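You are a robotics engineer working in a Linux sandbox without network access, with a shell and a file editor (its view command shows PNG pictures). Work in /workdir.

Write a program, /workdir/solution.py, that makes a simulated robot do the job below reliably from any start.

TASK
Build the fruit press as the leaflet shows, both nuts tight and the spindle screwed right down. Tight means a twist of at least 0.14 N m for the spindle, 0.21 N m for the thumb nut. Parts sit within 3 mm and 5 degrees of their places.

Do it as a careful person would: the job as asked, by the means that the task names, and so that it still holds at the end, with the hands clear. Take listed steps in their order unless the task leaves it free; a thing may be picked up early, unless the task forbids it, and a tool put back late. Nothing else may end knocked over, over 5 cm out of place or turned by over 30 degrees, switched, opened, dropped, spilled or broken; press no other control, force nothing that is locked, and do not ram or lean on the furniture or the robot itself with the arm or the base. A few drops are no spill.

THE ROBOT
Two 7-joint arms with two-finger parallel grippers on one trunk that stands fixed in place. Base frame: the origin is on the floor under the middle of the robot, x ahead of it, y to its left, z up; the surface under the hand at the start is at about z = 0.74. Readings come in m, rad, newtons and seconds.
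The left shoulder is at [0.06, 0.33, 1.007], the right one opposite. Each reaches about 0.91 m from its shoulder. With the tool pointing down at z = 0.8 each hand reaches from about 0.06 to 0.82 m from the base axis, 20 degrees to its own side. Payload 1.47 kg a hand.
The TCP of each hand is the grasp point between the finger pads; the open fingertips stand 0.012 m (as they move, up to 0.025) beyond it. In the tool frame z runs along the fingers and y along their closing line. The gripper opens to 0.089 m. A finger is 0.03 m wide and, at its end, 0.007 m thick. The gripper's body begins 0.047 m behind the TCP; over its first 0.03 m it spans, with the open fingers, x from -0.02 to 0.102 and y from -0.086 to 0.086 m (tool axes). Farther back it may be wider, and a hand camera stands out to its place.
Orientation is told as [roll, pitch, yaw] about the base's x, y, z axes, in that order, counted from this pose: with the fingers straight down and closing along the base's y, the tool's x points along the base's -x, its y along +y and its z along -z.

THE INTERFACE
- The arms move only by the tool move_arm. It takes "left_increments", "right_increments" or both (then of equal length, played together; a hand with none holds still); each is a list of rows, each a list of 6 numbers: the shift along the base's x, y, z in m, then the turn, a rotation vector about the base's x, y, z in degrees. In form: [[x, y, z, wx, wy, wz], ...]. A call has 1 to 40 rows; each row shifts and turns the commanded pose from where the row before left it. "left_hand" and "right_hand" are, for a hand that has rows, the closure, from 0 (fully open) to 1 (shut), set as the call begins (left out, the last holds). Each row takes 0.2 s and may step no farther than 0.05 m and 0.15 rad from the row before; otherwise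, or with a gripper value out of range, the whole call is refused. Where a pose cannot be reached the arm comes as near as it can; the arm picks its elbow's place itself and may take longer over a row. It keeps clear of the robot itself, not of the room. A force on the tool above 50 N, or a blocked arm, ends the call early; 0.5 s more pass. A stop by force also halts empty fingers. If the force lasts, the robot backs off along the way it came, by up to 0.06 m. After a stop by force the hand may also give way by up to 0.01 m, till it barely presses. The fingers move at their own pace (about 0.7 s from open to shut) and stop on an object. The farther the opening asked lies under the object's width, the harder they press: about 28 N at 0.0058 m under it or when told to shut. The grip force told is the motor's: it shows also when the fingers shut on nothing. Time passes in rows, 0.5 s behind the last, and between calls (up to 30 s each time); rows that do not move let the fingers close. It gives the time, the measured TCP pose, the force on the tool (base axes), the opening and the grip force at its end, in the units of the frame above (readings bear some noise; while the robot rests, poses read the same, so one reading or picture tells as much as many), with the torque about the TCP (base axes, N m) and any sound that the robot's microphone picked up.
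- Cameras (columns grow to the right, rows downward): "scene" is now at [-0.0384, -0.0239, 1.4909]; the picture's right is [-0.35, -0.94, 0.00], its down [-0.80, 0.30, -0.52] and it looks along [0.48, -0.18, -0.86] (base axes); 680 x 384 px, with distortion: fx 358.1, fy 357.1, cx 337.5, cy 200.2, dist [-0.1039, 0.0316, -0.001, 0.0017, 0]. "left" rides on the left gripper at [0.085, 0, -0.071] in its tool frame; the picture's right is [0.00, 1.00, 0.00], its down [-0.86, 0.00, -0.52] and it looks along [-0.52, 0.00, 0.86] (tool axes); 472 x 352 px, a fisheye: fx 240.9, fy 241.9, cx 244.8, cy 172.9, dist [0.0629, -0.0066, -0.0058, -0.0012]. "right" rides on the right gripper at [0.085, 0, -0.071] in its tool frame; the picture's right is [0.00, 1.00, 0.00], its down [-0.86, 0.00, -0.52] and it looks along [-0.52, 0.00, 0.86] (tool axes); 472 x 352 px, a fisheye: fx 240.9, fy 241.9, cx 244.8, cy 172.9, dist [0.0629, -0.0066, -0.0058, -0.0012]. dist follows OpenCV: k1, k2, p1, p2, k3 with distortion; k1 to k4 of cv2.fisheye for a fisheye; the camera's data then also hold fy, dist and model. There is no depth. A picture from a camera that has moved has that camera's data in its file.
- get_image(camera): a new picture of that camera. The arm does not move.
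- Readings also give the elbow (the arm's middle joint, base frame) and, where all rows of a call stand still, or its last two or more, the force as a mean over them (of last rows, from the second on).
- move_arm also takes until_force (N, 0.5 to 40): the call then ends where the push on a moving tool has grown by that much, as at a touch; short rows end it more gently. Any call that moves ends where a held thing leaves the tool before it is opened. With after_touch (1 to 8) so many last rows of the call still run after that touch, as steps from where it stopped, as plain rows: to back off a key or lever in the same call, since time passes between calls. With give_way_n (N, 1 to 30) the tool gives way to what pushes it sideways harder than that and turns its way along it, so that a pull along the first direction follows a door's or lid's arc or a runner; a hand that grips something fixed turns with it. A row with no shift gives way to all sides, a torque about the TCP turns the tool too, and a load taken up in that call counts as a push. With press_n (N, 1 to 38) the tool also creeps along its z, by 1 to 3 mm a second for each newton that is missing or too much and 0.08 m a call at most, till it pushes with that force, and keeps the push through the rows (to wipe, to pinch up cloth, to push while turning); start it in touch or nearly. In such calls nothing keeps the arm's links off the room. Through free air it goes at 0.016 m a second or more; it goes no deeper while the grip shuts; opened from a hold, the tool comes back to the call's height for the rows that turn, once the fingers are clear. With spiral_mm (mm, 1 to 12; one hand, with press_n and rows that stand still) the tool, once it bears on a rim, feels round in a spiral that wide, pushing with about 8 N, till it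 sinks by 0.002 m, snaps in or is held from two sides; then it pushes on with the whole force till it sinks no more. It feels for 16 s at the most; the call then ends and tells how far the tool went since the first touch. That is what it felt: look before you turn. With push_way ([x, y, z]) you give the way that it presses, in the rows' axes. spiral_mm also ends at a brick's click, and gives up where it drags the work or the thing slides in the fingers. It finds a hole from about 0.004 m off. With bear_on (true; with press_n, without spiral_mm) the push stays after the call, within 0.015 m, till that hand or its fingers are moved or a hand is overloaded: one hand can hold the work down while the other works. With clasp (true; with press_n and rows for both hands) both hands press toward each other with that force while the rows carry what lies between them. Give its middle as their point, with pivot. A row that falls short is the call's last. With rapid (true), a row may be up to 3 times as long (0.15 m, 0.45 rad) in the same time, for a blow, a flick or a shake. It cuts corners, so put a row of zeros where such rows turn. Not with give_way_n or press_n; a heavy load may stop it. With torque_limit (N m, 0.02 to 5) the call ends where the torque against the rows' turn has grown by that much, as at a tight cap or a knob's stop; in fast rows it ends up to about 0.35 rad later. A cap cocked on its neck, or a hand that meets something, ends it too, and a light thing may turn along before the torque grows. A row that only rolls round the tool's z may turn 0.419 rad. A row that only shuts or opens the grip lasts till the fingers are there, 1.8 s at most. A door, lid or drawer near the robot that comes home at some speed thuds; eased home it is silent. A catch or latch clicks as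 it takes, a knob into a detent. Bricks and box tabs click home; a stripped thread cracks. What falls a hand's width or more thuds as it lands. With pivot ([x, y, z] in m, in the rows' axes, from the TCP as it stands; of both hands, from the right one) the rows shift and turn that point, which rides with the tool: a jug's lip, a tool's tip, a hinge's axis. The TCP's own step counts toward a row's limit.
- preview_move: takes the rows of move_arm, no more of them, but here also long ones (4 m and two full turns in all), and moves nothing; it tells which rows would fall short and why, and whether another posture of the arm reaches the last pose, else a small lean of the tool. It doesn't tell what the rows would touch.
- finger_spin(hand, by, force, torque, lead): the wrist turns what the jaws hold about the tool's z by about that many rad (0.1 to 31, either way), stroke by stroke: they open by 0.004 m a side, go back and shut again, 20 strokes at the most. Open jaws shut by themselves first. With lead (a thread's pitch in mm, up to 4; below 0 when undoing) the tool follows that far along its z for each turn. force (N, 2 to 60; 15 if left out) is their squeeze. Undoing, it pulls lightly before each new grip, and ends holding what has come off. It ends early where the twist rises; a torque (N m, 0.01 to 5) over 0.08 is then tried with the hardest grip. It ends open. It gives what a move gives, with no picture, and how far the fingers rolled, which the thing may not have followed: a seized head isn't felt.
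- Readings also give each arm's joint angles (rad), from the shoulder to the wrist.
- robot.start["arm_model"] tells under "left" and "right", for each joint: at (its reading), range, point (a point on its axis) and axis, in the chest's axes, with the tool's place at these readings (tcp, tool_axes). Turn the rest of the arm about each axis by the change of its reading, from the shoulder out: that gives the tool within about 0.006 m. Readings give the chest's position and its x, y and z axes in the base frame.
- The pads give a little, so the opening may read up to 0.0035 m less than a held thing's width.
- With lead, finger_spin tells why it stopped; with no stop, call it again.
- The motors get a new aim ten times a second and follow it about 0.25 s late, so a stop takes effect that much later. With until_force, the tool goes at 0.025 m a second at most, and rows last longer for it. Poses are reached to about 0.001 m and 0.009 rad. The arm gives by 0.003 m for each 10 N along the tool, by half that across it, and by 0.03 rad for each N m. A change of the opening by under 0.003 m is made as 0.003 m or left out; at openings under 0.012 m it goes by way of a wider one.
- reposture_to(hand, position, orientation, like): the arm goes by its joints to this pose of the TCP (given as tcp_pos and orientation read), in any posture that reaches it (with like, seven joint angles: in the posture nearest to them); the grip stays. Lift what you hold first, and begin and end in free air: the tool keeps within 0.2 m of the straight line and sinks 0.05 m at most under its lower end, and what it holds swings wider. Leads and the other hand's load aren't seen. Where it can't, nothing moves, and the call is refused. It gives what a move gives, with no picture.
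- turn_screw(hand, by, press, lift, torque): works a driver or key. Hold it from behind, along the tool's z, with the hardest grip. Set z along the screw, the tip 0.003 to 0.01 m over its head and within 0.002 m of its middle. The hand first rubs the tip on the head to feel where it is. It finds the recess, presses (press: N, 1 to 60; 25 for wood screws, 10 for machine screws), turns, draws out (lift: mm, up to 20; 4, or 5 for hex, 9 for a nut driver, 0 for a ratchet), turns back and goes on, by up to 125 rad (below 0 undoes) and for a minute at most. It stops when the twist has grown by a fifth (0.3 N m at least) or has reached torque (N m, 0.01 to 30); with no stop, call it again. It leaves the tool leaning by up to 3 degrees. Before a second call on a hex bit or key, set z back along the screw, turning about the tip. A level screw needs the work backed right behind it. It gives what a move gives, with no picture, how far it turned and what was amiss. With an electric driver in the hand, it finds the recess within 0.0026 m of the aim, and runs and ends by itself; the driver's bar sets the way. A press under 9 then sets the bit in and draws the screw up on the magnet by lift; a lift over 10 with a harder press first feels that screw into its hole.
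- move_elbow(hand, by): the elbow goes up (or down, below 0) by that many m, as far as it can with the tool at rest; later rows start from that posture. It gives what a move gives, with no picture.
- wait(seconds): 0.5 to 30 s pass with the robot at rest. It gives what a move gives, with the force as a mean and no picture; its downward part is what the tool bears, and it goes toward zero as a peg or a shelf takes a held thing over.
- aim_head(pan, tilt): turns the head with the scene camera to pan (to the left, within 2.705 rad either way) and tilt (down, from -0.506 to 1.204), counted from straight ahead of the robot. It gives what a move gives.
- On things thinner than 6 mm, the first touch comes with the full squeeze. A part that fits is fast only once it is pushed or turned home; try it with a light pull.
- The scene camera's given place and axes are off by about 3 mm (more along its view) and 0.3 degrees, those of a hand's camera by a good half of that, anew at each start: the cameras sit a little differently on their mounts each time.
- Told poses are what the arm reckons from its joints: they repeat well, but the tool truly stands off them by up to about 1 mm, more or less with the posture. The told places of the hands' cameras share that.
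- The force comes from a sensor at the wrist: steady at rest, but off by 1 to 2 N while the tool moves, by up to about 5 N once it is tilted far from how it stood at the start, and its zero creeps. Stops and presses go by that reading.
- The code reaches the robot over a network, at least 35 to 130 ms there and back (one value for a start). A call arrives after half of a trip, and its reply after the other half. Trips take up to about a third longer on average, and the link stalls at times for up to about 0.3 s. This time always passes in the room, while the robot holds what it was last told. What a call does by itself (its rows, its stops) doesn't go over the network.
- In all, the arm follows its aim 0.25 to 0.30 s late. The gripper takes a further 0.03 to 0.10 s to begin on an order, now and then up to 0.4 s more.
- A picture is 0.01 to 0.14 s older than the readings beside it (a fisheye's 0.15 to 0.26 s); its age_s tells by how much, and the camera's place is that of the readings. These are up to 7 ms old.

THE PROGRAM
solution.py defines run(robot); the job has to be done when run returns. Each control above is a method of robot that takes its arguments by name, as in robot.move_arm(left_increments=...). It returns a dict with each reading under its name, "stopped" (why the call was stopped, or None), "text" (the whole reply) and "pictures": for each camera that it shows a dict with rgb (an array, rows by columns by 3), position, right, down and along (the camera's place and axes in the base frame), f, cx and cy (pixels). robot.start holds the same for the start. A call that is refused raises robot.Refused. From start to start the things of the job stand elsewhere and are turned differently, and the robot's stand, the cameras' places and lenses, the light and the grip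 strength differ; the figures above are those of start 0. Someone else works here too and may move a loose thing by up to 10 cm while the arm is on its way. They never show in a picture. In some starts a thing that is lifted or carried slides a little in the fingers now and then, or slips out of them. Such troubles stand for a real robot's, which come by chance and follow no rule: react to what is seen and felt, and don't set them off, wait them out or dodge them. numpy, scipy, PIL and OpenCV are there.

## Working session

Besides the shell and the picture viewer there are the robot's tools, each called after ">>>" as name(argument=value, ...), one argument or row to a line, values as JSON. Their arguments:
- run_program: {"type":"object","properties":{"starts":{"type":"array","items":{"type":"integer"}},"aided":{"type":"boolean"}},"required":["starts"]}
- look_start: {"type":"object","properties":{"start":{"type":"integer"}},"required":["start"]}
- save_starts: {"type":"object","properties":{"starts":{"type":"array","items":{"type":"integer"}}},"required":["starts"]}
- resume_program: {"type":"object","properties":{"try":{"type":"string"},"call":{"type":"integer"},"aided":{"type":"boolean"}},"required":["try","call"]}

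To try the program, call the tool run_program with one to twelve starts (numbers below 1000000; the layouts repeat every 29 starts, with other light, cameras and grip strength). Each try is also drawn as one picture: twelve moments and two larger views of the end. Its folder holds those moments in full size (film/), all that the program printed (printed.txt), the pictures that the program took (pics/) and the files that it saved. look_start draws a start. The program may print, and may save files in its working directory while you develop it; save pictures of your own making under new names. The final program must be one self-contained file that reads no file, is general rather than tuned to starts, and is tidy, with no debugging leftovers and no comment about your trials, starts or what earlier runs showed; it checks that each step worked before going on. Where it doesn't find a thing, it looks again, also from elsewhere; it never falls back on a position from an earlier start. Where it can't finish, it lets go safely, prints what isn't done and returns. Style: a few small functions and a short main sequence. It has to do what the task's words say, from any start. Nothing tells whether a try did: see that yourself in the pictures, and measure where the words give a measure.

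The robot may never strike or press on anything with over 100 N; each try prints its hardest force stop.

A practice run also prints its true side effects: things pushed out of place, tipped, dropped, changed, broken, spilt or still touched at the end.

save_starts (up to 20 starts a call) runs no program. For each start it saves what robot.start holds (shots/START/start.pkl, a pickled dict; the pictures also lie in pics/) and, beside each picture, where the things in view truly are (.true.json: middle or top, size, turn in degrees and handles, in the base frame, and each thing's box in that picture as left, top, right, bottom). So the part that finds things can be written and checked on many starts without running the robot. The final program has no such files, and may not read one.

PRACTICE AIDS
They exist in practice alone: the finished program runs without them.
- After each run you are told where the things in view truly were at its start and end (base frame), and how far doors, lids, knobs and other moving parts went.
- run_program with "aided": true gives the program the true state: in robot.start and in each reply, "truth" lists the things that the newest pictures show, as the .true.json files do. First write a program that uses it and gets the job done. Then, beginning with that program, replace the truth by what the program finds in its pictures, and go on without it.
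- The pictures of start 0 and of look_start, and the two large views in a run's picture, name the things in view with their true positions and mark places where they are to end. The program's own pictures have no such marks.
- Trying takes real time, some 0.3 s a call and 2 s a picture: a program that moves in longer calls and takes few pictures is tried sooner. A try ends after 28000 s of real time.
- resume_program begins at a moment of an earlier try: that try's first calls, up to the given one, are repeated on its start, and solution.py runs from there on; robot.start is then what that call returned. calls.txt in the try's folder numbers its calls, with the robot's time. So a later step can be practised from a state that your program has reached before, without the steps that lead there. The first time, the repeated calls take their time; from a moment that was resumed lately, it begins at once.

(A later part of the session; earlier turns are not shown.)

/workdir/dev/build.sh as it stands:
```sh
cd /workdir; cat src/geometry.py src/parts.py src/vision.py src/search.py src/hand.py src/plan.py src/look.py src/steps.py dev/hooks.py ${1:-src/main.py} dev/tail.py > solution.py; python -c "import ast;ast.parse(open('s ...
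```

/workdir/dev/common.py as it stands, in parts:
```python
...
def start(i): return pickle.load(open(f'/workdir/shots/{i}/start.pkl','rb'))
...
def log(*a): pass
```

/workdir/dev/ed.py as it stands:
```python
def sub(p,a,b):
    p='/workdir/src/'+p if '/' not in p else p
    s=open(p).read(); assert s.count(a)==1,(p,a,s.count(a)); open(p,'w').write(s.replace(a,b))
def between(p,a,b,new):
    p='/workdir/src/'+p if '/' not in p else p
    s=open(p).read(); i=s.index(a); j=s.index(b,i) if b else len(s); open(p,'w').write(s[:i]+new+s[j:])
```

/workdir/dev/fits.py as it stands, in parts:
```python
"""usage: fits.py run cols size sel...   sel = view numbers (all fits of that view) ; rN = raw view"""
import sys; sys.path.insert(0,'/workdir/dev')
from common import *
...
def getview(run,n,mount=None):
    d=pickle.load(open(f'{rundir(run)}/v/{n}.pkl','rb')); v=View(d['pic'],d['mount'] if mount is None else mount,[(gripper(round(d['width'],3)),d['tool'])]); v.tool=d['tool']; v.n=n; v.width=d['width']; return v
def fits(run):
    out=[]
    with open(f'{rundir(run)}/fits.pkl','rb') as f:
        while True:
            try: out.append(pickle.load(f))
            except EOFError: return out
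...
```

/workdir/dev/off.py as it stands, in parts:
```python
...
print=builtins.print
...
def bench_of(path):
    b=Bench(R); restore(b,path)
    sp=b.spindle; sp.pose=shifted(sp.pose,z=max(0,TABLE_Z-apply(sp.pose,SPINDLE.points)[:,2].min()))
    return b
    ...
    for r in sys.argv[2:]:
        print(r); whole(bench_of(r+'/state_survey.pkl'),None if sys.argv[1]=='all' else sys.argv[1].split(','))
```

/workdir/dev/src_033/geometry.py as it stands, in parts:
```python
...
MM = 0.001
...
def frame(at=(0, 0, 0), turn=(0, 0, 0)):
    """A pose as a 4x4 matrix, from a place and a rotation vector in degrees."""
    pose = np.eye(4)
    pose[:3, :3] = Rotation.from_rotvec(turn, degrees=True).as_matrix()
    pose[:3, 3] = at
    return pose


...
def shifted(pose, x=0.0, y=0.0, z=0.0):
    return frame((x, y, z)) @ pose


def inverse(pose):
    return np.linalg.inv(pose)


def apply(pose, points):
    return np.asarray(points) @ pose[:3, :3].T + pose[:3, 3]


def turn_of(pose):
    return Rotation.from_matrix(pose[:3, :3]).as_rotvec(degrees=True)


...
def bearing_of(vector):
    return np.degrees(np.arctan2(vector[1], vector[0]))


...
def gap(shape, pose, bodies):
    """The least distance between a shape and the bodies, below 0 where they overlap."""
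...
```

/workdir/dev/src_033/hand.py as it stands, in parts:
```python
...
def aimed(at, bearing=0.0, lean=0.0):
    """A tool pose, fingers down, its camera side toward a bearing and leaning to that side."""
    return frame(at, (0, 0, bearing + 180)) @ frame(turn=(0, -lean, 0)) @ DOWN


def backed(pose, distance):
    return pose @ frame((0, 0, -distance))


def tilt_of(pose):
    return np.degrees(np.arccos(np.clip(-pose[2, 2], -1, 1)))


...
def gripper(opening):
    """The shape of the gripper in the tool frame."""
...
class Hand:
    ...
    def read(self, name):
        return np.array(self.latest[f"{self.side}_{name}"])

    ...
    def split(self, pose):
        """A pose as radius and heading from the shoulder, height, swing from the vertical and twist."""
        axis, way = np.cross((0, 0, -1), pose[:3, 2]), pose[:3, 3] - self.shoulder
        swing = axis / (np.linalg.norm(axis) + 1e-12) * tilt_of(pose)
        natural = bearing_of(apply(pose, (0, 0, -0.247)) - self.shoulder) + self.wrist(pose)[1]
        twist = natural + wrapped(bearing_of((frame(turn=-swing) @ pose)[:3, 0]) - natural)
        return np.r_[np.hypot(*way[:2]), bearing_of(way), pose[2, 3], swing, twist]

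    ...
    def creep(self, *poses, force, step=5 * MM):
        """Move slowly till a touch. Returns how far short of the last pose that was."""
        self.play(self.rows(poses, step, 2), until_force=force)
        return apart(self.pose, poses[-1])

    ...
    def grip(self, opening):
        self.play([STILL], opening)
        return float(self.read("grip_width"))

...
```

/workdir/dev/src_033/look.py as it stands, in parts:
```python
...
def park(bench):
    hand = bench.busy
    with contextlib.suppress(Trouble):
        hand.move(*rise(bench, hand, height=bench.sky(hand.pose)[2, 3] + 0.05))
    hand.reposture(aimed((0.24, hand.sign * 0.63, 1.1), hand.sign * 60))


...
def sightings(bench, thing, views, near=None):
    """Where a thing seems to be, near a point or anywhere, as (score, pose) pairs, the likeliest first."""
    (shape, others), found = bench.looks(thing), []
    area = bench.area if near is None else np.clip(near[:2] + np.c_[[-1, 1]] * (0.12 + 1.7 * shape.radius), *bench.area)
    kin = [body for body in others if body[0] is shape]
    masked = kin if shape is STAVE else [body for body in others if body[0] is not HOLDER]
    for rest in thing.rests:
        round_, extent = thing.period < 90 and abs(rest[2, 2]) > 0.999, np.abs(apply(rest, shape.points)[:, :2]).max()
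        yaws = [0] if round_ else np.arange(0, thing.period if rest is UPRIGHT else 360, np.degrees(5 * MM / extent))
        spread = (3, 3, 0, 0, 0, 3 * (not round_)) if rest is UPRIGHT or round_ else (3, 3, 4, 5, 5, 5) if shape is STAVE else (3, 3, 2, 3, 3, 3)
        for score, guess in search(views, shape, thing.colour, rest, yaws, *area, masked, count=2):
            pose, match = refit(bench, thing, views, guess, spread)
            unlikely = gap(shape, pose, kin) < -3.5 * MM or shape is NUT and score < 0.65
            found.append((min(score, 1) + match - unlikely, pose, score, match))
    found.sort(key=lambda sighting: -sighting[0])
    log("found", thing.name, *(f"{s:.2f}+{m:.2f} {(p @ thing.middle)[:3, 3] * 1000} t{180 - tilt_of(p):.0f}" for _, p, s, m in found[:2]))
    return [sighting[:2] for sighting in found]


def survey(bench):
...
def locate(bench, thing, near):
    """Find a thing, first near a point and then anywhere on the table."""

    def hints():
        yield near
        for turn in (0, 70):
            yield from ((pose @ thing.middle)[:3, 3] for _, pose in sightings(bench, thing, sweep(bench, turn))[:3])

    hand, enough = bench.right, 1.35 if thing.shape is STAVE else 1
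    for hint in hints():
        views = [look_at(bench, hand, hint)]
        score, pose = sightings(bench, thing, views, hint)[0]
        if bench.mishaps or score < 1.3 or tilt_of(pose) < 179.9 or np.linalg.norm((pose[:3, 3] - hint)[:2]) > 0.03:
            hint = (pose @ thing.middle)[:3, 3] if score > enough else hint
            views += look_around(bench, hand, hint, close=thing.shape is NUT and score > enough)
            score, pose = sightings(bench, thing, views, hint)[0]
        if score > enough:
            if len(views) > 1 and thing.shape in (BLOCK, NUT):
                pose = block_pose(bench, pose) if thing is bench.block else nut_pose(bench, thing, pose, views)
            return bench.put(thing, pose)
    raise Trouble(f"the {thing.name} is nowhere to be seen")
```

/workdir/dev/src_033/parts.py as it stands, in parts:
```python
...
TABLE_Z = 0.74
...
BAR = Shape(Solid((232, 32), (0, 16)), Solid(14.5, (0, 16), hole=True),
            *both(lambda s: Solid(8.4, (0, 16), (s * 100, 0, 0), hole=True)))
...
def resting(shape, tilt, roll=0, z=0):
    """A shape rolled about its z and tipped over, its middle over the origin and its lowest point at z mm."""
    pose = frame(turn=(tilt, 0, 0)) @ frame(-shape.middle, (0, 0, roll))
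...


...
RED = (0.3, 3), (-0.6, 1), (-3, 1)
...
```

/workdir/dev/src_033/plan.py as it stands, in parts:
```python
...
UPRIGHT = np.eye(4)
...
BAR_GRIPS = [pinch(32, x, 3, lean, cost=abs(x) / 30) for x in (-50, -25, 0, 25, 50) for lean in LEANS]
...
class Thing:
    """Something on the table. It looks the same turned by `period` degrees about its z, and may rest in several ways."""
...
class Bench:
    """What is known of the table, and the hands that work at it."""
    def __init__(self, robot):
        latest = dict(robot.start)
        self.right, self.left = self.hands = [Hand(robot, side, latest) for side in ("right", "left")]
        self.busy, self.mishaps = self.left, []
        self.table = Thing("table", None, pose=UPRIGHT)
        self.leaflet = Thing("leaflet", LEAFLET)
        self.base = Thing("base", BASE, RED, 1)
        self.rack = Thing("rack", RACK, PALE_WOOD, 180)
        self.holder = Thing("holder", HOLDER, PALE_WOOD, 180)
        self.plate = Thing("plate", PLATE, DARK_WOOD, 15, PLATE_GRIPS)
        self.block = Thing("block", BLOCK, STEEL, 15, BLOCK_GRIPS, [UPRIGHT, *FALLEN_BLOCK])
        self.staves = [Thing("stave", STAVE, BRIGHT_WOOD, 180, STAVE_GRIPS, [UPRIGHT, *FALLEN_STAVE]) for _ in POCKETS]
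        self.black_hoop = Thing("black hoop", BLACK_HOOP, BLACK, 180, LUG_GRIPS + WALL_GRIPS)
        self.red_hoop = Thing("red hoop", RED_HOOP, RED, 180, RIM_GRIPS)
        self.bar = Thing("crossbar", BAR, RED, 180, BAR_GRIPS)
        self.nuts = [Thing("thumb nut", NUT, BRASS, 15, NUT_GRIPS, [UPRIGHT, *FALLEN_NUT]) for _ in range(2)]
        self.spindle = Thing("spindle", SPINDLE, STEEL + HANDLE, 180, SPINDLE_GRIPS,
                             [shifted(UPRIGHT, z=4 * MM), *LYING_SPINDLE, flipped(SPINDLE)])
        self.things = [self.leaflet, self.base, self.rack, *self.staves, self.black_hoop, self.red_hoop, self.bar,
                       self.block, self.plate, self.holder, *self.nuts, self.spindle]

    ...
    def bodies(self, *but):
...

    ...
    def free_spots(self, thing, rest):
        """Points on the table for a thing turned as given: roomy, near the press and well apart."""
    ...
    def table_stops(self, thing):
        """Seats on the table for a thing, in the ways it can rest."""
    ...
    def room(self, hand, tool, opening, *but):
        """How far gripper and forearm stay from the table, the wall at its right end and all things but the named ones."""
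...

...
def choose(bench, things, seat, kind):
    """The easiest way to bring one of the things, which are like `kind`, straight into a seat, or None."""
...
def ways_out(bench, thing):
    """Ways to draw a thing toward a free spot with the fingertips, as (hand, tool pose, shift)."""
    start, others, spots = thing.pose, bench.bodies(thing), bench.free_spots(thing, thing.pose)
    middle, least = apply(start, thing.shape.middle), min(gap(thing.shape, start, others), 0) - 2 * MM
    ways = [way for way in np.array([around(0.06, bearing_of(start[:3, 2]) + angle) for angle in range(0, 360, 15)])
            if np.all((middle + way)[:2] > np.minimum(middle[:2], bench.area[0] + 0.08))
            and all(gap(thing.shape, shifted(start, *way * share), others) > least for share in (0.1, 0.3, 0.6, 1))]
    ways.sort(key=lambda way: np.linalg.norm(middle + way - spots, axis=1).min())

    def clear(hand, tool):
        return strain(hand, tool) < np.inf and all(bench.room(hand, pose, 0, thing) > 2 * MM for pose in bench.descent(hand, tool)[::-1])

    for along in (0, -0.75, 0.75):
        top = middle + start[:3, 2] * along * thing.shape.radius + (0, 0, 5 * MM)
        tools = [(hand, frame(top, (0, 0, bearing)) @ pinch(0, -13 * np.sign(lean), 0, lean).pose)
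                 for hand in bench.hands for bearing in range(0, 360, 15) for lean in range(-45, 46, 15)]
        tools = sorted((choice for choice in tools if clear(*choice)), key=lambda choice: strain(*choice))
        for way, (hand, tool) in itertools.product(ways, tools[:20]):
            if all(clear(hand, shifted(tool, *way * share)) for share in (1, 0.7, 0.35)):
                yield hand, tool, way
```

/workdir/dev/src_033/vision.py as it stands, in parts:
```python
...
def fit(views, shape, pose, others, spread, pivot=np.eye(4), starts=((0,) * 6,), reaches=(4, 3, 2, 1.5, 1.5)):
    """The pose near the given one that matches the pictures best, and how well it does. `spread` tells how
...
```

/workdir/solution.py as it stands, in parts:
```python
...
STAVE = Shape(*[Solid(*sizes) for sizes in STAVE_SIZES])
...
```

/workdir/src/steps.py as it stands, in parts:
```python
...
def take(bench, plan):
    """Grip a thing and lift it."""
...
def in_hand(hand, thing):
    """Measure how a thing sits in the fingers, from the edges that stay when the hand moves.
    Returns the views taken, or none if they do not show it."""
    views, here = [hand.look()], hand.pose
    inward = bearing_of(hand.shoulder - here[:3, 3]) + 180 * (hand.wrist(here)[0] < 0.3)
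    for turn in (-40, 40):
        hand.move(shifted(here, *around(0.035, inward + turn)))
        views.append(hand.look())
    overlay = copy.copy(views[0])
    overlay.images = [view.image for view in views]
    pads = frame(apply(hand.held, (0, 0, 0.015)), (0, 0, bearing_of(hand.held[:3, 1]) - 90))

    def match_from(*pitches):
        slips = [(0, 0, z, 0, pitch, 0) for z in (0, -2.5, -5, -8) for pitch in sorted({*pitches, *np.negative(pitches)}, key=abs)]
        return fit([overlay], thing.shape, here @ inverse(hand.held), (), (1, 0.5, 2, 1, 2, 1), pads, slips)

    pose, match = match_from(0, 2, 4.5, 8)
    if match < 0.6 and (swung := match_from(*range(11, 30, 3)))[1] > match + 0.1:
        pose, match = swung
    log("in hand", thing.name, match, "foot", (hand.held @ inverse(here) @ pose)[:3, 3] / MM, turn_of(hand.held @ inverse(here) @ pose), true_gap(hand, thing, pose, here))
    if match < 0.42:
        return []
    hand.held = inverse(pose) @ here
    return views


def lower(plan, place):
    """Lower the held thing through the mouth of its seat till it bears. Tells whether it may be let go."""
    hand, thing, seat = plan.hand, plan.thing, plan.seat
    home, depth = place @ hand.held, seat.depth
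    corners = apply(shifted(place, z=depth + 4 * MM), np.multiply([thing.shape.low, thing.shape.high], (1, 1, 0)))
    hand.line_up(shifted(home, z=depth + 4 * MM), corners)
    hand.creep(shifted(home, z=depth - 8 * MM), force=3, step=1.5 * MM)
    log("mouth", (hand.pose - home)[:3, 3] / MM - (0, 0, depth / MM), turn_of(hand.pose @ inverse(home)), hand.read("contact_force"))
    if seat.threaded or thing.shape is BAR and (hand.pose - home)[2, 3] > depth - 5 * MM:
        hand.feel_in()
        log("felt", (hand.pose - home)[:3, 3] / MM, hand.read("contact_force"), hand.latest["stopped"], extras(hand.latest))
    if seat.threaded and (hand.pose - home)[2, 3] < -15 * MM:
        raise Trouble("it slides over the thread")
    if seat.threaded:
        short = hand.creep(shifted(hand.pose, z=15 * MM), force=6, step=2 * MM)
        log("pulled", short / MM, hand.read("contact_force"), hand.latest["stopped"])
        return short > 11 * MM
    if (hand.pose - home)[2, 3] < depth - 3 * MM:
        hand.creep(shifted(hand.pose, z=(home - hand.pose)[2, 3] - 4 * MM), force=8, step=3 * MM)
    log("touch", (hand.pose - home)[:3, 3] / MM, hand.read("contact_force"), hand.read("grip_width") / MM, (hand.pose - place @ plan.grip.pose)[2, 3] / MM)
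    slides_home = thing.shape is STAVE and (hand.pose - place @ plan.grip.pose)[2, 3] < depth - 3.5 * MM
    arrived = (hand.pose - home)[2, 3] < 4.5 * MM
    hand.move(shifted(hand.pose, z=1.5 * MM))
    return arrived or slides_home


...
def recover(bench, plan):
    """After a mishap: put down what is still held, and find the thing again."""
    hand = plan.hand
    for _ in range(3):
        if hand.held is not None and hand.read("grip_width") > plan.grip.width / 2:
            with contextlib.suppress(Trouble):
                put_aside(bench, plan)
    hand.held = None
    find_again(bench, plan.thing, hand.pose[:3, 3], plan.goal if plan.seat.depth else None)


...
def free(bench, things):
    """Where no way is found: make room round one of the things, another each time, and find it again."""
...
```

```bash
cd /workdir; python - <<'E'
import sys; sys.path.insert(0,'dev')
from ed import *
sub('look.py','''            found.append((min(score, 1) + match - unlikely, pose, score, match))''','''            found.append((min(score, 1) + match - unlikely - 0.2 * (rest[2, 2] < -0.9), pose, score, match))''')
sub('plan.py','''Thing("crossbar", BAR, RED, 180, BAR_GRIPS)''','''Thing("crossbar", BAR, RED, 180, BAR_GRIPS, [UPRIGHT, resting(BAR, 90)])''')
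between('steps.py','''    pads = frame(apply(hand.held''','''    log("in hand"''','''
    def match_from(*pitches, slide=0):
        held = shifted(hand.held, slide)
        pads = frame(apply(held, (0, 0, 0.015)), (0, 0, bearing_of(held[:3, 1]) - 90))
        slips = [(0, 0, z, 0, pitch, 0) for z in (0, -2.5, -5, -8) for pitch in sorted({*pitches, *np.negative(pitches)}, key=abs)]
        return fit([overlay], thing.shape, here @ inverse(held), (), (1, 0.5, 2, 1, 2, 1), pads, slips)

    pose, match = match_from(0, 2, 4.5, 8)
    if match < 0.6:
        slid = [match_from(0, slide=slide) for slide in np.arange(-100, 101, 4) * MM if thing.shape is BAR]
        pose, match = max((pose, match), match_from(*range(11, 30, 3)), *slid, key=lambda found: found[1] + 0.1 * (found[0] is pose))
''')
sub('steps.py','''    if match < 0.42:''','''    if match < (0.55 if thing.shape is BAR else 0.42):''')
sub('steps.py','''    arrived = (hand.pose - home)[2, 3] < 4.5 * MM
''','''    arrived = (hand.pose - home)[2, 3] < 4.5 * MM and np.linalg.norm(turn_of(hand.pose @ inverse(home))) < 6
''')
E
sh dev/build.sh; sed -n '/^def in_hand/,/^def lower/p' src/steps.py; cat > dev/t1.py <<'E'
import sys; sys.path.insert(0,'/workdir/dev')
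from off import *
from fits import getview, fits
run='033_start81'
b=bench_of(run+'/state_red_hoop.pkl'); b.bar.pose=None
for ns in ([527],[527,529,531,535],[549,551,553,555]):
    t=time.time()
    f=sightings(b,b.bar,[getview(run,n) for n in ns],np.r_[.52,-.2,0.74])
    print(run,ns,[(round(s,2),round(180-tilt_of(p))) for s,p in f],time.time()-t)
b.bar.pose=f[0][1]; print(b.bar.pose, b.bar.fallen)
t=time.time(); w=next(ways_out(b,b.bar),None); print(w and (w[0].side,w[1],w[2]),time.time()-t)
# in hand
F=[f for f in fits(run) if f['views']==[492]][0]
class H:
    pose=getview(run,492).tool; shoulder=b.right.shoulder; held=inverse(F['guess'])@pose; latest={}; it=iter([492,494,496])
    def wrist(s,p): return b.right.wrist(p)
    def move(s,p): pass
    def look(s): return getview(run,next(s.it))
t=time.time(); in_hand(H(),b.bar); print(time.time()-t)
for d in sorted(glob.glob('/workdir/runs/033_*'))[:12]:
    run=d.split('/')[-1]; b=bench_of(run+'/state_survey.pkl'); b.bar.pose=None
    for th in b.things[b.things.index(b.bar):]: th.pose=None
    ns=sorted(int(x[:-4]) for x in os.listdir(d+'/v'))[:6]
    t=time.time(); f=sightings(b,b.bar,[getview(run,n,b.right.mount) for n in ns]); print(run,[(round(s,2),round(180-tilt_of(p))) for s,p in f],round(time.time()-t,1))
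E
python dev/t1.py 2>&1 | grep -v " found "
```

```text
def in_hand(hand, thing):
    """Measure how a thing sits in the fingers, from the edges that stay when the hand moves.
    Returns the views taken, or none if they do not show it."""
    views, here = [hand.look()], hand.pose
    inward = bearing_of(hand.shoulder - here[:3, 3]) + 180 * (hand.wrist(here)[0] < 0.3)
    for turn in (-40, 40):
        hand.move(shifted(here, *around(0.035, inward + turn)))
        views.append(hand.look())
    overlay = copy.copy(views[0])
    overlay.images = [view.image for view in views]

    def match_from(*pitches, slide=0):
        held = shifted(hand.held, slide)
        pads = frame(apply(held, (0, 0, 0.015)), (0, 0, bearing_of(held[:3, 1]) - 90))
        slips = [(0, 0, z, 0, pitch, 0) for z in (0, -2.5, -5, -8) for pitch in sorted({*pitches, *np.negative(pitches)}, key=abs)]
        return fit([overlay], thing.shape, here @ inverse(held), (), (1, 0.5, 2, 1, 2, 1), pads, slips)

    pose, match = match_from(0, 2, 4.5, 8)
    if match < 0.6:
        slid = [match_from(0, slide=slide) for slide in np.arange(-100, 101, 4) * MM if thing.shape is BAR]
        pose, match = max((pose, match), match_from(*range(11, 30, 3)), *slid, key=lambda found: found[1] + 0.1 * (found[0] is pose))
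    log("in hand", thing.name, match, "foot", (hand.held @ inverse(here) @ pose)[:3, 3] / MM, turn_of(hand.held @ inverse(here) @ pose), true_gap(hand, thing, pose, here))
    if match < (0.55 if thing.shape is BAR else 0.42):
        return []
    hand.held = inverse(pose) @ here
    return views


def lower(plan, place):
033_start81 [527] [(np.float64(1.7), 75), (np.float64(1.11), 76), (np.float64(0.9), 0), (np.float64(0.87), 0)] 3.5207841396331787
033_start81 [527, 529, 531, 535] [(np.float64(1.55), 97), (np.float64(1.39), 97), (np.float64(1.0), 0), (np.float64(0.92), 0)] 4.2724785804748535
033_start81 [549, 551, 553, 555] [(np.float64(1.37), 87), (np.float64(1.18), 0), (np.float64(1.13), 0), (np.float64(1.02), 87)] 4.272306680679321
[[-0.6178  0.0104  0.7863  0.5149]
 [ 0.7811 -0.1072  0.6152 -0.2014]
 [ 0.0907  0.9942  0.0581  0.7663]
 [ 0.      0.      0.      1.    ]] True
('right', array([[ 0.5   ,  0.7071, -0.5   ,  0.5242],
       [ 0.5   , -0.7071, -0.5   , -0.1936],
       [-0.7071,  0.    , -0.7071,  0.7995],
       [ 0.    ,  0.    ,  0.    ,  1.    ]]), array([ 0.037 , -0.0473,  0.    ])) 2.3799667358398438
 479     0s in hand crossbar 0.69 foot [69.7645 -0.5367 -2.0018] [-0.4558  0.2494 -0.0901] 
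4.723203659057617
033_start60 [(np.float64(1.79), 0), (np.float64(1.3), 0), (np.float64(0.8), 91), (np.float64(0.77), 86)] 8.9
033_start65 [(np.float64(1.82), 0), (np.float64(1.29), 0), (np.float64(1.29), 116), (np.float64(1.28), 64)] 9.2
033_start72 [(np.float64(1.84), 0), (np.float64(1.36), 0), (np.float64(0.93), 80), (np.float64(0.76), 87)] 9.6
033_start74 [(np.float64(1.73), 0), (np.float64(1.21), 0), (np.float64(0.95), 75), (np.float64(0.95), 74)] 9.3
033_start75 [(np.float64(1.75), 0), (np.float64(1.18), 0), (np.float64(0.76), 90), (np.float64(0.71), 100)] 10.0
033_start78 [(np.float64(1.75), 0), (np.float64(1.34), 67), (np.float64(1.31), 67), (np.float64(1.27), 0)] 11.5
033_start79 [(np.float64(1.78), 0), (np.float64(1.3), 118), (np.float64(1.27), 118), (np.float64(1.22), 0)] 9.5
033_start80 [(np.float64(1.72), 0), (np.float64(1.29), 0), (np.float64(0.87), 84), (np.float64(0.59), 87)] 9.6
033_start81 [(np.float64(1.77), 0), (np.float64(1.26), 118), (np.float64(1.26), 118), (np.float64(1.21), 0)] 9.1
033_start82 [(np.float64(1.74), 0), (np.float64(1.25), 0), (np.float64(0.82), 91), (np.float64(0.81), 86)] 10.4
033_start84 [(np.float64(1.65), 0), (np.float64(1.21), 0), (np.float64(0.98), 83), (np.float64(0.71), 84)] 9.1
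033_start85 [(np.float64(1.63), 0), (np.float64(1.2), 68), (np.float64(1.2), 61), (np.float64(1.14), 0)] 10.1
```

```bash
cd /workdir; python - <<'E'
import sys; sys.path.insert(0,'dev')
from ed import *
sub('plan.py','''    ways.sort(key=lambda way: np.linalg.norm(middle + way - spots, axis=1).min())''','''    ways.sort(key=lambda way: np.linalg.norm(middle + way - spots, axis=1).min() - 9 * abs(way @ start[:3, 2]) * (thing.shape is BAR))''')
sub('plan.py','''    """Ways to draw a thing toward a free spot with the fingertips, as (hand, tool pose, shift)."""''','''    """Ways to draw a thing toward a free spot with the fingertips, or the crossbar off its edge, as (hand, tool pose, shift)."""''')
E
cat > dev/t_bar.py <<'E'


def run(robot):
    bench = Bench(robot)
    survey(bench)
    hand, bar = bench.right, bench.bar
    locate(bench, bar, bar.pose[:3, 3])
    plan = min(filter(None, (choose(bench, [bar], stop, bar) for stop in list(bench.table_stops(bar))[:8])), key=lambda p: p.cost + 5 * (p.hand is not hand))
    hand = plan.hand
    take(bench, plan)
    best = None
    for spot in bench.free_spots(bar, UPRIGHT):
        for yaw in range(0, 360, 15):
            for roll in (-70, 70):
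                pose = frame(spot + (0, 0, 0.035), (0, 0, yaw)) @ frame(turn=(roll, 0, 0))
                tool = pose @ hand.held
                st, tw = hand.wrist(tool)
                c = abs(tw) / 100 + abs(st - 0.45) * 5 + 5 * (bench.room(hand, shifted(tool, z=0.03), 0.05) < 0.0)
                c += 3 * (gap(gripper(0.05), tool, bench.bodies()) < 0.02)
                if best is None or c < best[0]: best = c, tool
    tool = best[1]
    low = apply(tool, gripper(0.05).points)[:, 2].min()
    tool = shifted(tool, z=TABLE_Z + 0.004 - low)
    log("roll", best[0], tool[:3, 3] * 1000)
    hand.move(shifted(tool, z=0.25))
    hand.creep(shifted(tool, z=0.03), tool, force=6)
    hand.held = None
    hand.grip(0.045)
    hand.move(backed(hand.pose, 0.05), shifted(backed(hand.pose, 0.05), z=0.2))
    bench.mishaps = [hand]
    locate(bench, bar, tool[:3, 3])
    log("bar", bar.pose)
    for i in range(3):
        if bar.fallen:
            free(bench, [bar])
            log("bar", bar.pose)
    park(bench)
E
sh dev/build.sh dev/t_bar.py
```

```text
(no output)
```

>>> run_program(
  starts=[81],
  aided=true,
)

```text
start 81: the program ran to its end; ended at 127 s after 47 calls; force stops 0; side effects: none; picture: runs/034_start81/film.png
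truly, at the start (base frame, m): stave middle [0.515, 0.013, 0.801], turned -88.0 degrees; stave middle [0.588, -0.019, 0.801], turned -88.0 degrees; stave middle [0.519, -0.089, 0.801], turned -88.0 degrees; stave middle [0.591, -0.087, 0.801], turned -88.0 degrees; stave middle [0.585, 0.049, 0.801], turned -88.0 degrees; stave middle [0.517, -0.055, 0.801], turned -88.0 degrees; stave middle [0.592, -0.121, 0.801], turned -88.0 degrees; stave middle [0.52, -0.123, 0.801], turned -88.0 degrees; stave middle [0.587, 0.015, 0.801], turned -88.0 degrees; stave middle [0.513, 0.046, 0.801], turned -88.0 degrees; stave middle [0.589, -0.053, 0.801], turned -88.0 degrees; stave middle [0.516, -0.021, 0.801], turned -88.0 degrees; black hoop middle [0.323, 0.081, 0.749], turned 89.0 degrees; red top hoop middle [0.461, -0.457, 0.75], turned 168.0 degrees; pressing plate middle [0.508, -0.662, 0.761], turned -11.0 degrees; pressing block middle [0.661, -0.493, 0.806], turned -127.0 degrees
truly, at the end (base frame, m): stave middle [0.515, 0.013, 0.801], turned -88.0 degrees; stave middle [0.588, -0.019, 0.801], turned -88.0 degrees; stave middle [0.519, -0.089, 0.801], turned -88.0 degrees; stave middle [0.591, -0.087, 0.801], turned -88.0 degrees; stave middle [0.585, 0.049, 0.801], turned -88.0 degrees; stave middle [0.517, -0.055, 0.801], turned -88.0 degrees; stave middle [0.592, -0.121, 0.801], turned -88.0 degrees; stave middle [0.52, -0.123, 0.801], turned -88.0 degrees; stave middle [0.587, 0.015, 0.801], turned -88.0 degrees; stave middle [0.513, 0.046, 0.801], turned -88.0 degrees; stave middle [0.589, -0.053, 0.801], turned -88.0 degrees; stave middle [0.516, -0.021, 0.801], turned -88.0 degrees; black hoop middle [0.323, 0.081, 0.749], turned 89.0 degrees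; red top hoop middle [0.461, -0.457, 0.75], turned 168.0 degrees; pressing plate middle [0.508, -0.662, 0.761], turned -11.0 degrees; pressing block middle [0.661, -0.493, 0.806], turned -127.0 degrees
CRASH Trouble('the right arm fell short')
```

```bash
cd /workdir; tail -12 runs/034_start81/log.txt | cut -c1-200; tail -3 runs/034_start81/trace.txt | cut -c1-700
```

```text
  File "solution.py", line 1569, in run
    try: _run(robot)
         ~~~~^^^^^^^
  File "solution.py", line 1556, in run
    hand.move(backed(hand.pose, 0.05), shifted(backed(hand.pose, 0.05), z=0.2))
    ~~~~~~~~~^^^^^^^^^^^^^^^^^^^^^^^^^^^^^^^^^^^^^^^^^^^^^^^^^^^^^^^^^^^^^^^^^^
  File "solution.py", line 534, in move
    stopped = self.play(self.rows(poses, 0.048 * pace, 8.4 * pace) + [STILL], opening, rapid=pace > 1)
  File "solution.py", line 525, in play
    raise Trouble(f"the {self.side} arm fell short")
<run_path>.Trouble: the right arm fell short

45 123.9 move_arm {'right_increments': 11, 'until_force': 6} -> [0.2536, -0.0739, 0.7989] O[1.227, 0.087, -2.635] F[2.1, 1.7, -3.7] M[-0.13, 0.17, -0.38] w0.032 q[0.916, 0.675, 0.531, 2.058, -0.834, 1.785, 1.545]  [("right joints allow a turn about the tool's z of", [1.571, -1.745])]
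46 124.9 move_arm {'right_increments': 1, 'right_hand': 0.4932432432432433} -> [0.2537, -0.0739, 0.7991] O[1.227, 0.087, -2.635] F[2.4, 2.1, -0.3] M[-0.14, 0.12, -0.44] w0.0445 q[0.916, 0.675, 0.531, 2.058, -0.834, 1.785, 1.545]  [("right joints allow a turn about the tool's z of", [1.571, -1.745])]
47 126.7 move_arm {'right_increments': 8, 'rapid': False} -> [0.2298, -0.0331, 0.96] O[1.231, 0.085, -2.641] F[2.0, 1.7, -0.6] M[-0.16, 0.07, -0.37] w0.0445 q[0.969, 0.414, 0.606, 1.897, -0.714, 2.086, 1.309]  [('right hand out of reach, approached as far as the arm can', 'row 6 (row 6: the arm would meet the other arm; short by 0.016 m and 0.0 rad)'), ("right joints allow a turn about the tool's z of", [1.745, -0.698])]
```

```bash
cd /workdir; python - <<'E'
s=open('dev/t_bar.py').read()
s=s.replace("""    hand.move(backed(hand.pose, 0.05), shifted(backed(hand.pose, 0.05), z=0.2))
""","""    with contextlib.suppress(Trouble):
        hand.move(backed(hand.pose, 0.04), shifted(backed(hand.pose, 0.04), z=0.14))
    with contextlib.suppress(Trouble):
        hand.move(aimed((0.4, -0.15, 1.05), 30))
""")
open('dev/t_bar.py','w').write(s)
E
sh dev/build.sh dev/t_bar.py
```

```text
(no output)
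```

>>> run_program(
  starts=[81],
  aided=true,
)

```text
start 81: the program ran to its end; ended at 149 s after 58 calls; force stops 0; side effects: none; picture: runs/035_start81/film.png
truly, at the start (base frame, m): stave middle [0.515, 0.013, 0.801], turned -88.0 degrees; stave middle [0.588, -0.019, 0.801], turned -88.0 degrees; stave middle [0.519, -0.089, 0.801], turned -88.0 degrees; stave middle [0.591, -0.087, 0.801], turned -88.0 degrees; stave middle [0.585, 0.049, 0.801], turned -88.0 degrees; stave middle [0.517, -0.055, 0.801], turned -88.0 degrees; stave middle [0.592, -0.121, 0.801], turned -88.0 degrees; stave middle [0.52, -0.123, 0.801], turned -88.0 degrees; stave middle [0.587, 0.015, 0.801], turned -88.0 degrees; stave middle [0.513, 0.046, 0.801], turned -88.0 degrees; stave middle [0.589, -0.053, 0.801], turned -88.0 degrees; stave middle [0.516, -0.021, 0.801], turned -88.0 degrees; black hoop middle [0.323, 0.081, 0.749], turned 89.0 degrees; red top hoop middle [0.461, -0.457, 0.75], turned 168.0 degrees; pressing plate middle [0.508, -0.662, 0.761], turned -11.0 degrees; pressing block middle [0.661, -0.493, 0.806], turned -127.0 degrees
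truly, at the end (base frame, m): stave middle [0.515, 0.013, 0.801], turned -88.0 degrees; stave middle [0.588, -0.019, 0.801], turned -88.0 degrees; stave middle [0.519, -0.089, 0.801], turned -88.0 degrees; stave middle [0.591, -0.087, 0.801], turned -88.0 degrees; stave middle [0.585, 0.049, 0.801], turned -88.0 degrees; stave middle [0.517, -0.055, 0.801], turned -88.0 degrees; stave middle [0.592, -0.121, 0.801], turned -88.0 degrees; stave middle [0.52, -0.123, 0.801], turned -88.0 degrees; stave middle [0.587, 0.015, 0.801], turned -88.0 degrees; stave middle [0.513, 0.046, 0.801], turned -88.0 degrees; stave middle [0.589, -0.053, 0.801], turned -88.0 degrees; stave middle [0.516, -0.021, 0.801], turned -88.0 degrees; black hoop middle [0.323, 0.081, 0.749], turned 89.0 degrees; red top hoop middle [0.461, -0.457, 0.75], turned 168.0 degrees; pressing plate middle [0.508, -0.662, 0.761], turned -11.0 degrees; pressing block middle [0.661, -0.493, 0.806], turned -127.0 degrees
```

```bash
cd /workdir; tail -42 runs/035_start81/log.txt | cut -c1-200
```

```text
  16    22s found base 0.66+0.60 [ 403.46 -215.42  847.  ] t0 0.36+0.29 [ 422.63 -219.29  847.  ] t0
  30    41s calibrated right 0.73 [0.04 2.36 1.21] [0.12 0.46 0.14] [ 416.  -218.9  739. ] [0.   0.   0.06]
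  30    41s found rack 0.64+0.64 [553.56 -35.79 748.5 ] t0 0.48+0.51 [552.22  -1.91 748.5 ] t0
  30    41s found black hoop 0.92+0.59 [324.7   80.43 750.  ] t0 0.71+0.54 [ 462.98 -455.98  750.  ] t0
  30    41s found red hoop 1.09+0.70 [ 462.29 -455.81  750.  ] t0 0.41+0.20 [ 476.69 -466.24  750.  ] t0
  30    41s found crossbar 0.98+0.77 [ 297.75 -243.07  748.  ] t0 0.77+0.46 [ 178.97 -207.24  758.73] t117
  30    41s found block 0.84+0.73 [ 661.81 -491.66  805.  ] t0 0.51+0.55 [ 665.75 -143.49  763.17] t89
  30    41s found plate 0.95+0.56 [ 509.07 -661.44  761.  ] t0 0.53+0.30 [ 251.39 -450.57  761.  ] t0
  30    41s found holder 0.82+0.65 [ 248.49 -451.5   755.  ] t0 0.51+0.35 [ 266.14 -448.91  755.  ] t0
  30    41s found thumb nut 1.30+0.75 [ 332.22 -601.77  749.  ] t0 1.28+0.73 [ 447.69 -574.19  749.  ] t0
  30    41s found thumb nut 1.28+0.73 [ 447.69 -574.19  749.  ] t0 0.76+0.51 [ 447.88 -578.72  754.03] t86
  30    41s found spindle 1.00+0.58 [ 247.67 -452.27  781.38] t3 0.35+0.38 [665.05 -43.18 751.07] t85
  30    41s SAVED survey
  32    74s found crossbar 1.00+0.70 [ 296.98 -242.87  748.  ] t0 0.83+0.39 [ 191.11 -207.35  758.7 ] t98
  35    94s hover crossbar 0.81 [-0.29  0.16  0.  ] [ 0.    0.   -0.02]
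  41   101s gripped 0.48 32.00 [0.7 0.  0.2]
  42   107s roll 0.58 [253.3  -74.19 800.02]
  50   131s found crossbar 1.24+0.78 [ 295.38 -103.6   748.  ] t0 0.93+0.47 [314.32 -98.28 748.  ] t0
  56   141s found crossbar 1.16+0.77 [ 295.9  -104.12  748.  ] t0 0.86+0.46 [315.02 -98.77 748.  ] t0
  56   141s bar [[ 0.96 -0.27  0.    0.3 ]
 [ 0.27  0.96  0.   -0.1 ]
 [ 0.    0.    1.    0.74]
 [ 0.    0.    0.    1.  ]]
```

```bash
cd /workdir; python - <<'E'
import sys; sys.path.insert(0,'dev')
from ed import *
sub('look.py','''1.35 if thing.shape is STAVE else 1''','''1.35 if thing.shape in (STAVE, BAR) else 1''')
E
cp -r src dev/src_036; python dev/final.py; grep -n "log(\|save(\|DEV" solution.py; wc -l solution.py; sed -n 1,30p solution.py
```

```text
237:        red, green, blue = np.moveaxis(np.log(self.image + 6), -1, 0)
1036:    log("calibrated", hand.side, match, hand.mount[:3, 3] / MM, turn_of(hand.mount), pose[:3, 3], turn_of(pose))
1063:    log("found", thing.name, *(f"{s:.2f}+{m:.2f} {(p @ thing.middle)[:3, 3] * 1000} t{180 - tilt_of(p):.0f}" for _, p, s, m in found[:2]))
1078:    save(bench, "survey")
1088:    log("socket", *matches)
1107:    log("nut", overlap(lying), overlap(lying @ flipped(NUT)), overlap(spot), bearing_of(lying[:3, 2]), boss)
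1146:    log("hover", seen.name, match, (pose - seen.pose)[:3, 3] / MM, turn_of(pose @ inverse(seen.pose)))
1158:    log("gripped", short / MM, width / MM, hand.read("contact_force"))
1197:    log("in hand", thing.name, match, "foot", (hand.held @ inverse(here) @ pose)[:3, 3] / MM, turn_of(hand.held @ inverse(here) @ pose), true_gap(hand, thing, pose, here))
1211:    log("mouth", (hand.pose - home)[:3, 3] / MM - (0, 0, depth / MM), turn_of(hand.pose @ inverse(home)), hand.read("contact_force"))
1214:        log("felt", (hand.pose - home)[:3, 3] / MM, hand.read("contact_force"), hand.latest["stopped"], extras(hand.latest))
1219:        log("pulled", short / MM, hand.read("contact_force"), hand.latest["stopped"])
1223:    log("touch", (hand.pose - home)[:3, 3] / MM, hand.read("contact_force"), hand.read("grip_width") / MM, (hand.pose - place @ plan.grip.pose)[2, 3] / MM)
1250:        log("anchor", match, (seen - stand)[:3, 3] / MM, turn_of(seen @ inverse(stand)))
1271:    log("set down", (hand.pose - tool)[:3, 3] / MM, hand.read("contact_force"))
1301:        log("sits", thing.name, match, (pose - thing.pose)[:3, 3] / MM, turn_of(pose @ inverse(thing.pose)))
1330:    log("lies at", thing.name, match, (found - pose)[:3, 3] / MM, turn_of(found @ inverse(pose)))
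1362:    log("dragged", hand.side, way / MM, short / MM, hand.read("contact_force"), hand.latest["stopped"])
1381:            log("PLAN", plan.thing.name, plan.seat.anchor.name, plan.place[:3, 3] / MM, desc(plan))
1405:    log("axis", match, apply(inverse(bench.base.pose), thing.pose[:3, 3]) / MM)
1415:        log("spun", by, hand.wrist(hand.pose)[1], (thing.pose[2, 3] - TABLE_Z) / MM, reply["stopped"], extras(reply))
1433:    save(bench, thing.name.replace(" ", "_"))
1443:    save(bench, "staves")
1471:DEV = dict(n=0, views=0, clock=0, fits=[])
1474:def log(*a):
1479:    print('%4d %5.0fs' % (DEV['n'], DEV['clock']), *map(f, a), flush=True)
1486:    DEV['n'] += 1
1488:    DEV['clock'] = r.get('clock', DEV['clock'])
1492:        f.write(f"{DEV['n']} {DEV['clock']:.1f} {control} {kk} -> {r.get(s+'_tcp_pos')} O{r.get(s+'_orientation')} F{r.get(s+'_contact_force')} M{r.get(s+'_moment')} w{r.get(s+'_grip_width')} q{r.get(s+'_joint angles')} {r.get('stopped') or ''} {[(a,b) for a,b in r.items() if not a.startswith(('left_','right_','chest','head','clock','text','pictures','stopped','truth'))]}\n")
1497:    v = _look(self); v.n = DEV['n']; v.tool = self.pose
1510:def save(bench, tag, **extra):
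1511:    pickle.dump(dict(poses=[t.pose for t in bench.things], mounts=[h.mount for h in bench.hands], busy=bench.busy.side, n=DEV['n'], **extra), open(f'state_{tag}.pkl', 'wb'))
1512:    log('SAVED', tag)
1517:    bench.busy = getattr(bench, s['busy']); DEV['n'] = s['n']
1551:    log("roll", best[0], tool[:3, 3] * 1000)
1562:    log("bar", bar.pose)
1566:            log("bar", bar.pose)
1574 solution.py
import contextlib
import copy
import dataclasses
import functools
import itertools

import cv2
import numpy as np
from scipy.spatial import KDTree
from scipy.spatial.transform import Rotation

MM = 0.001


class Trouble(Exception):
    """A step did not go as it should."""


# ---------------------------------------------------------------- frames and shapes

def frame(at=(0, 0, 0), turn=(0, 0, 0)):
    """A pose as a 4x4 matrix, from a place and a rotation vector in degrees."""
    pose = np.eye(4)
    pose[:3, :3] = Rotation.from_rotvec(turn, degrees=True).as_matrix()
    pose[:3, 3] = at
    return pose


def yawed(degrees):
    return frame(turn=(0, 0, degrees))
Traceback (most recent call last):
  File "/workdir/dev/final.py", line 11, in <module>
    assert text.count(a) == 1, a
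           ^^^^^^^^^^^^^^^^^^
AssertionError: unlikely, pose, score, match))
```

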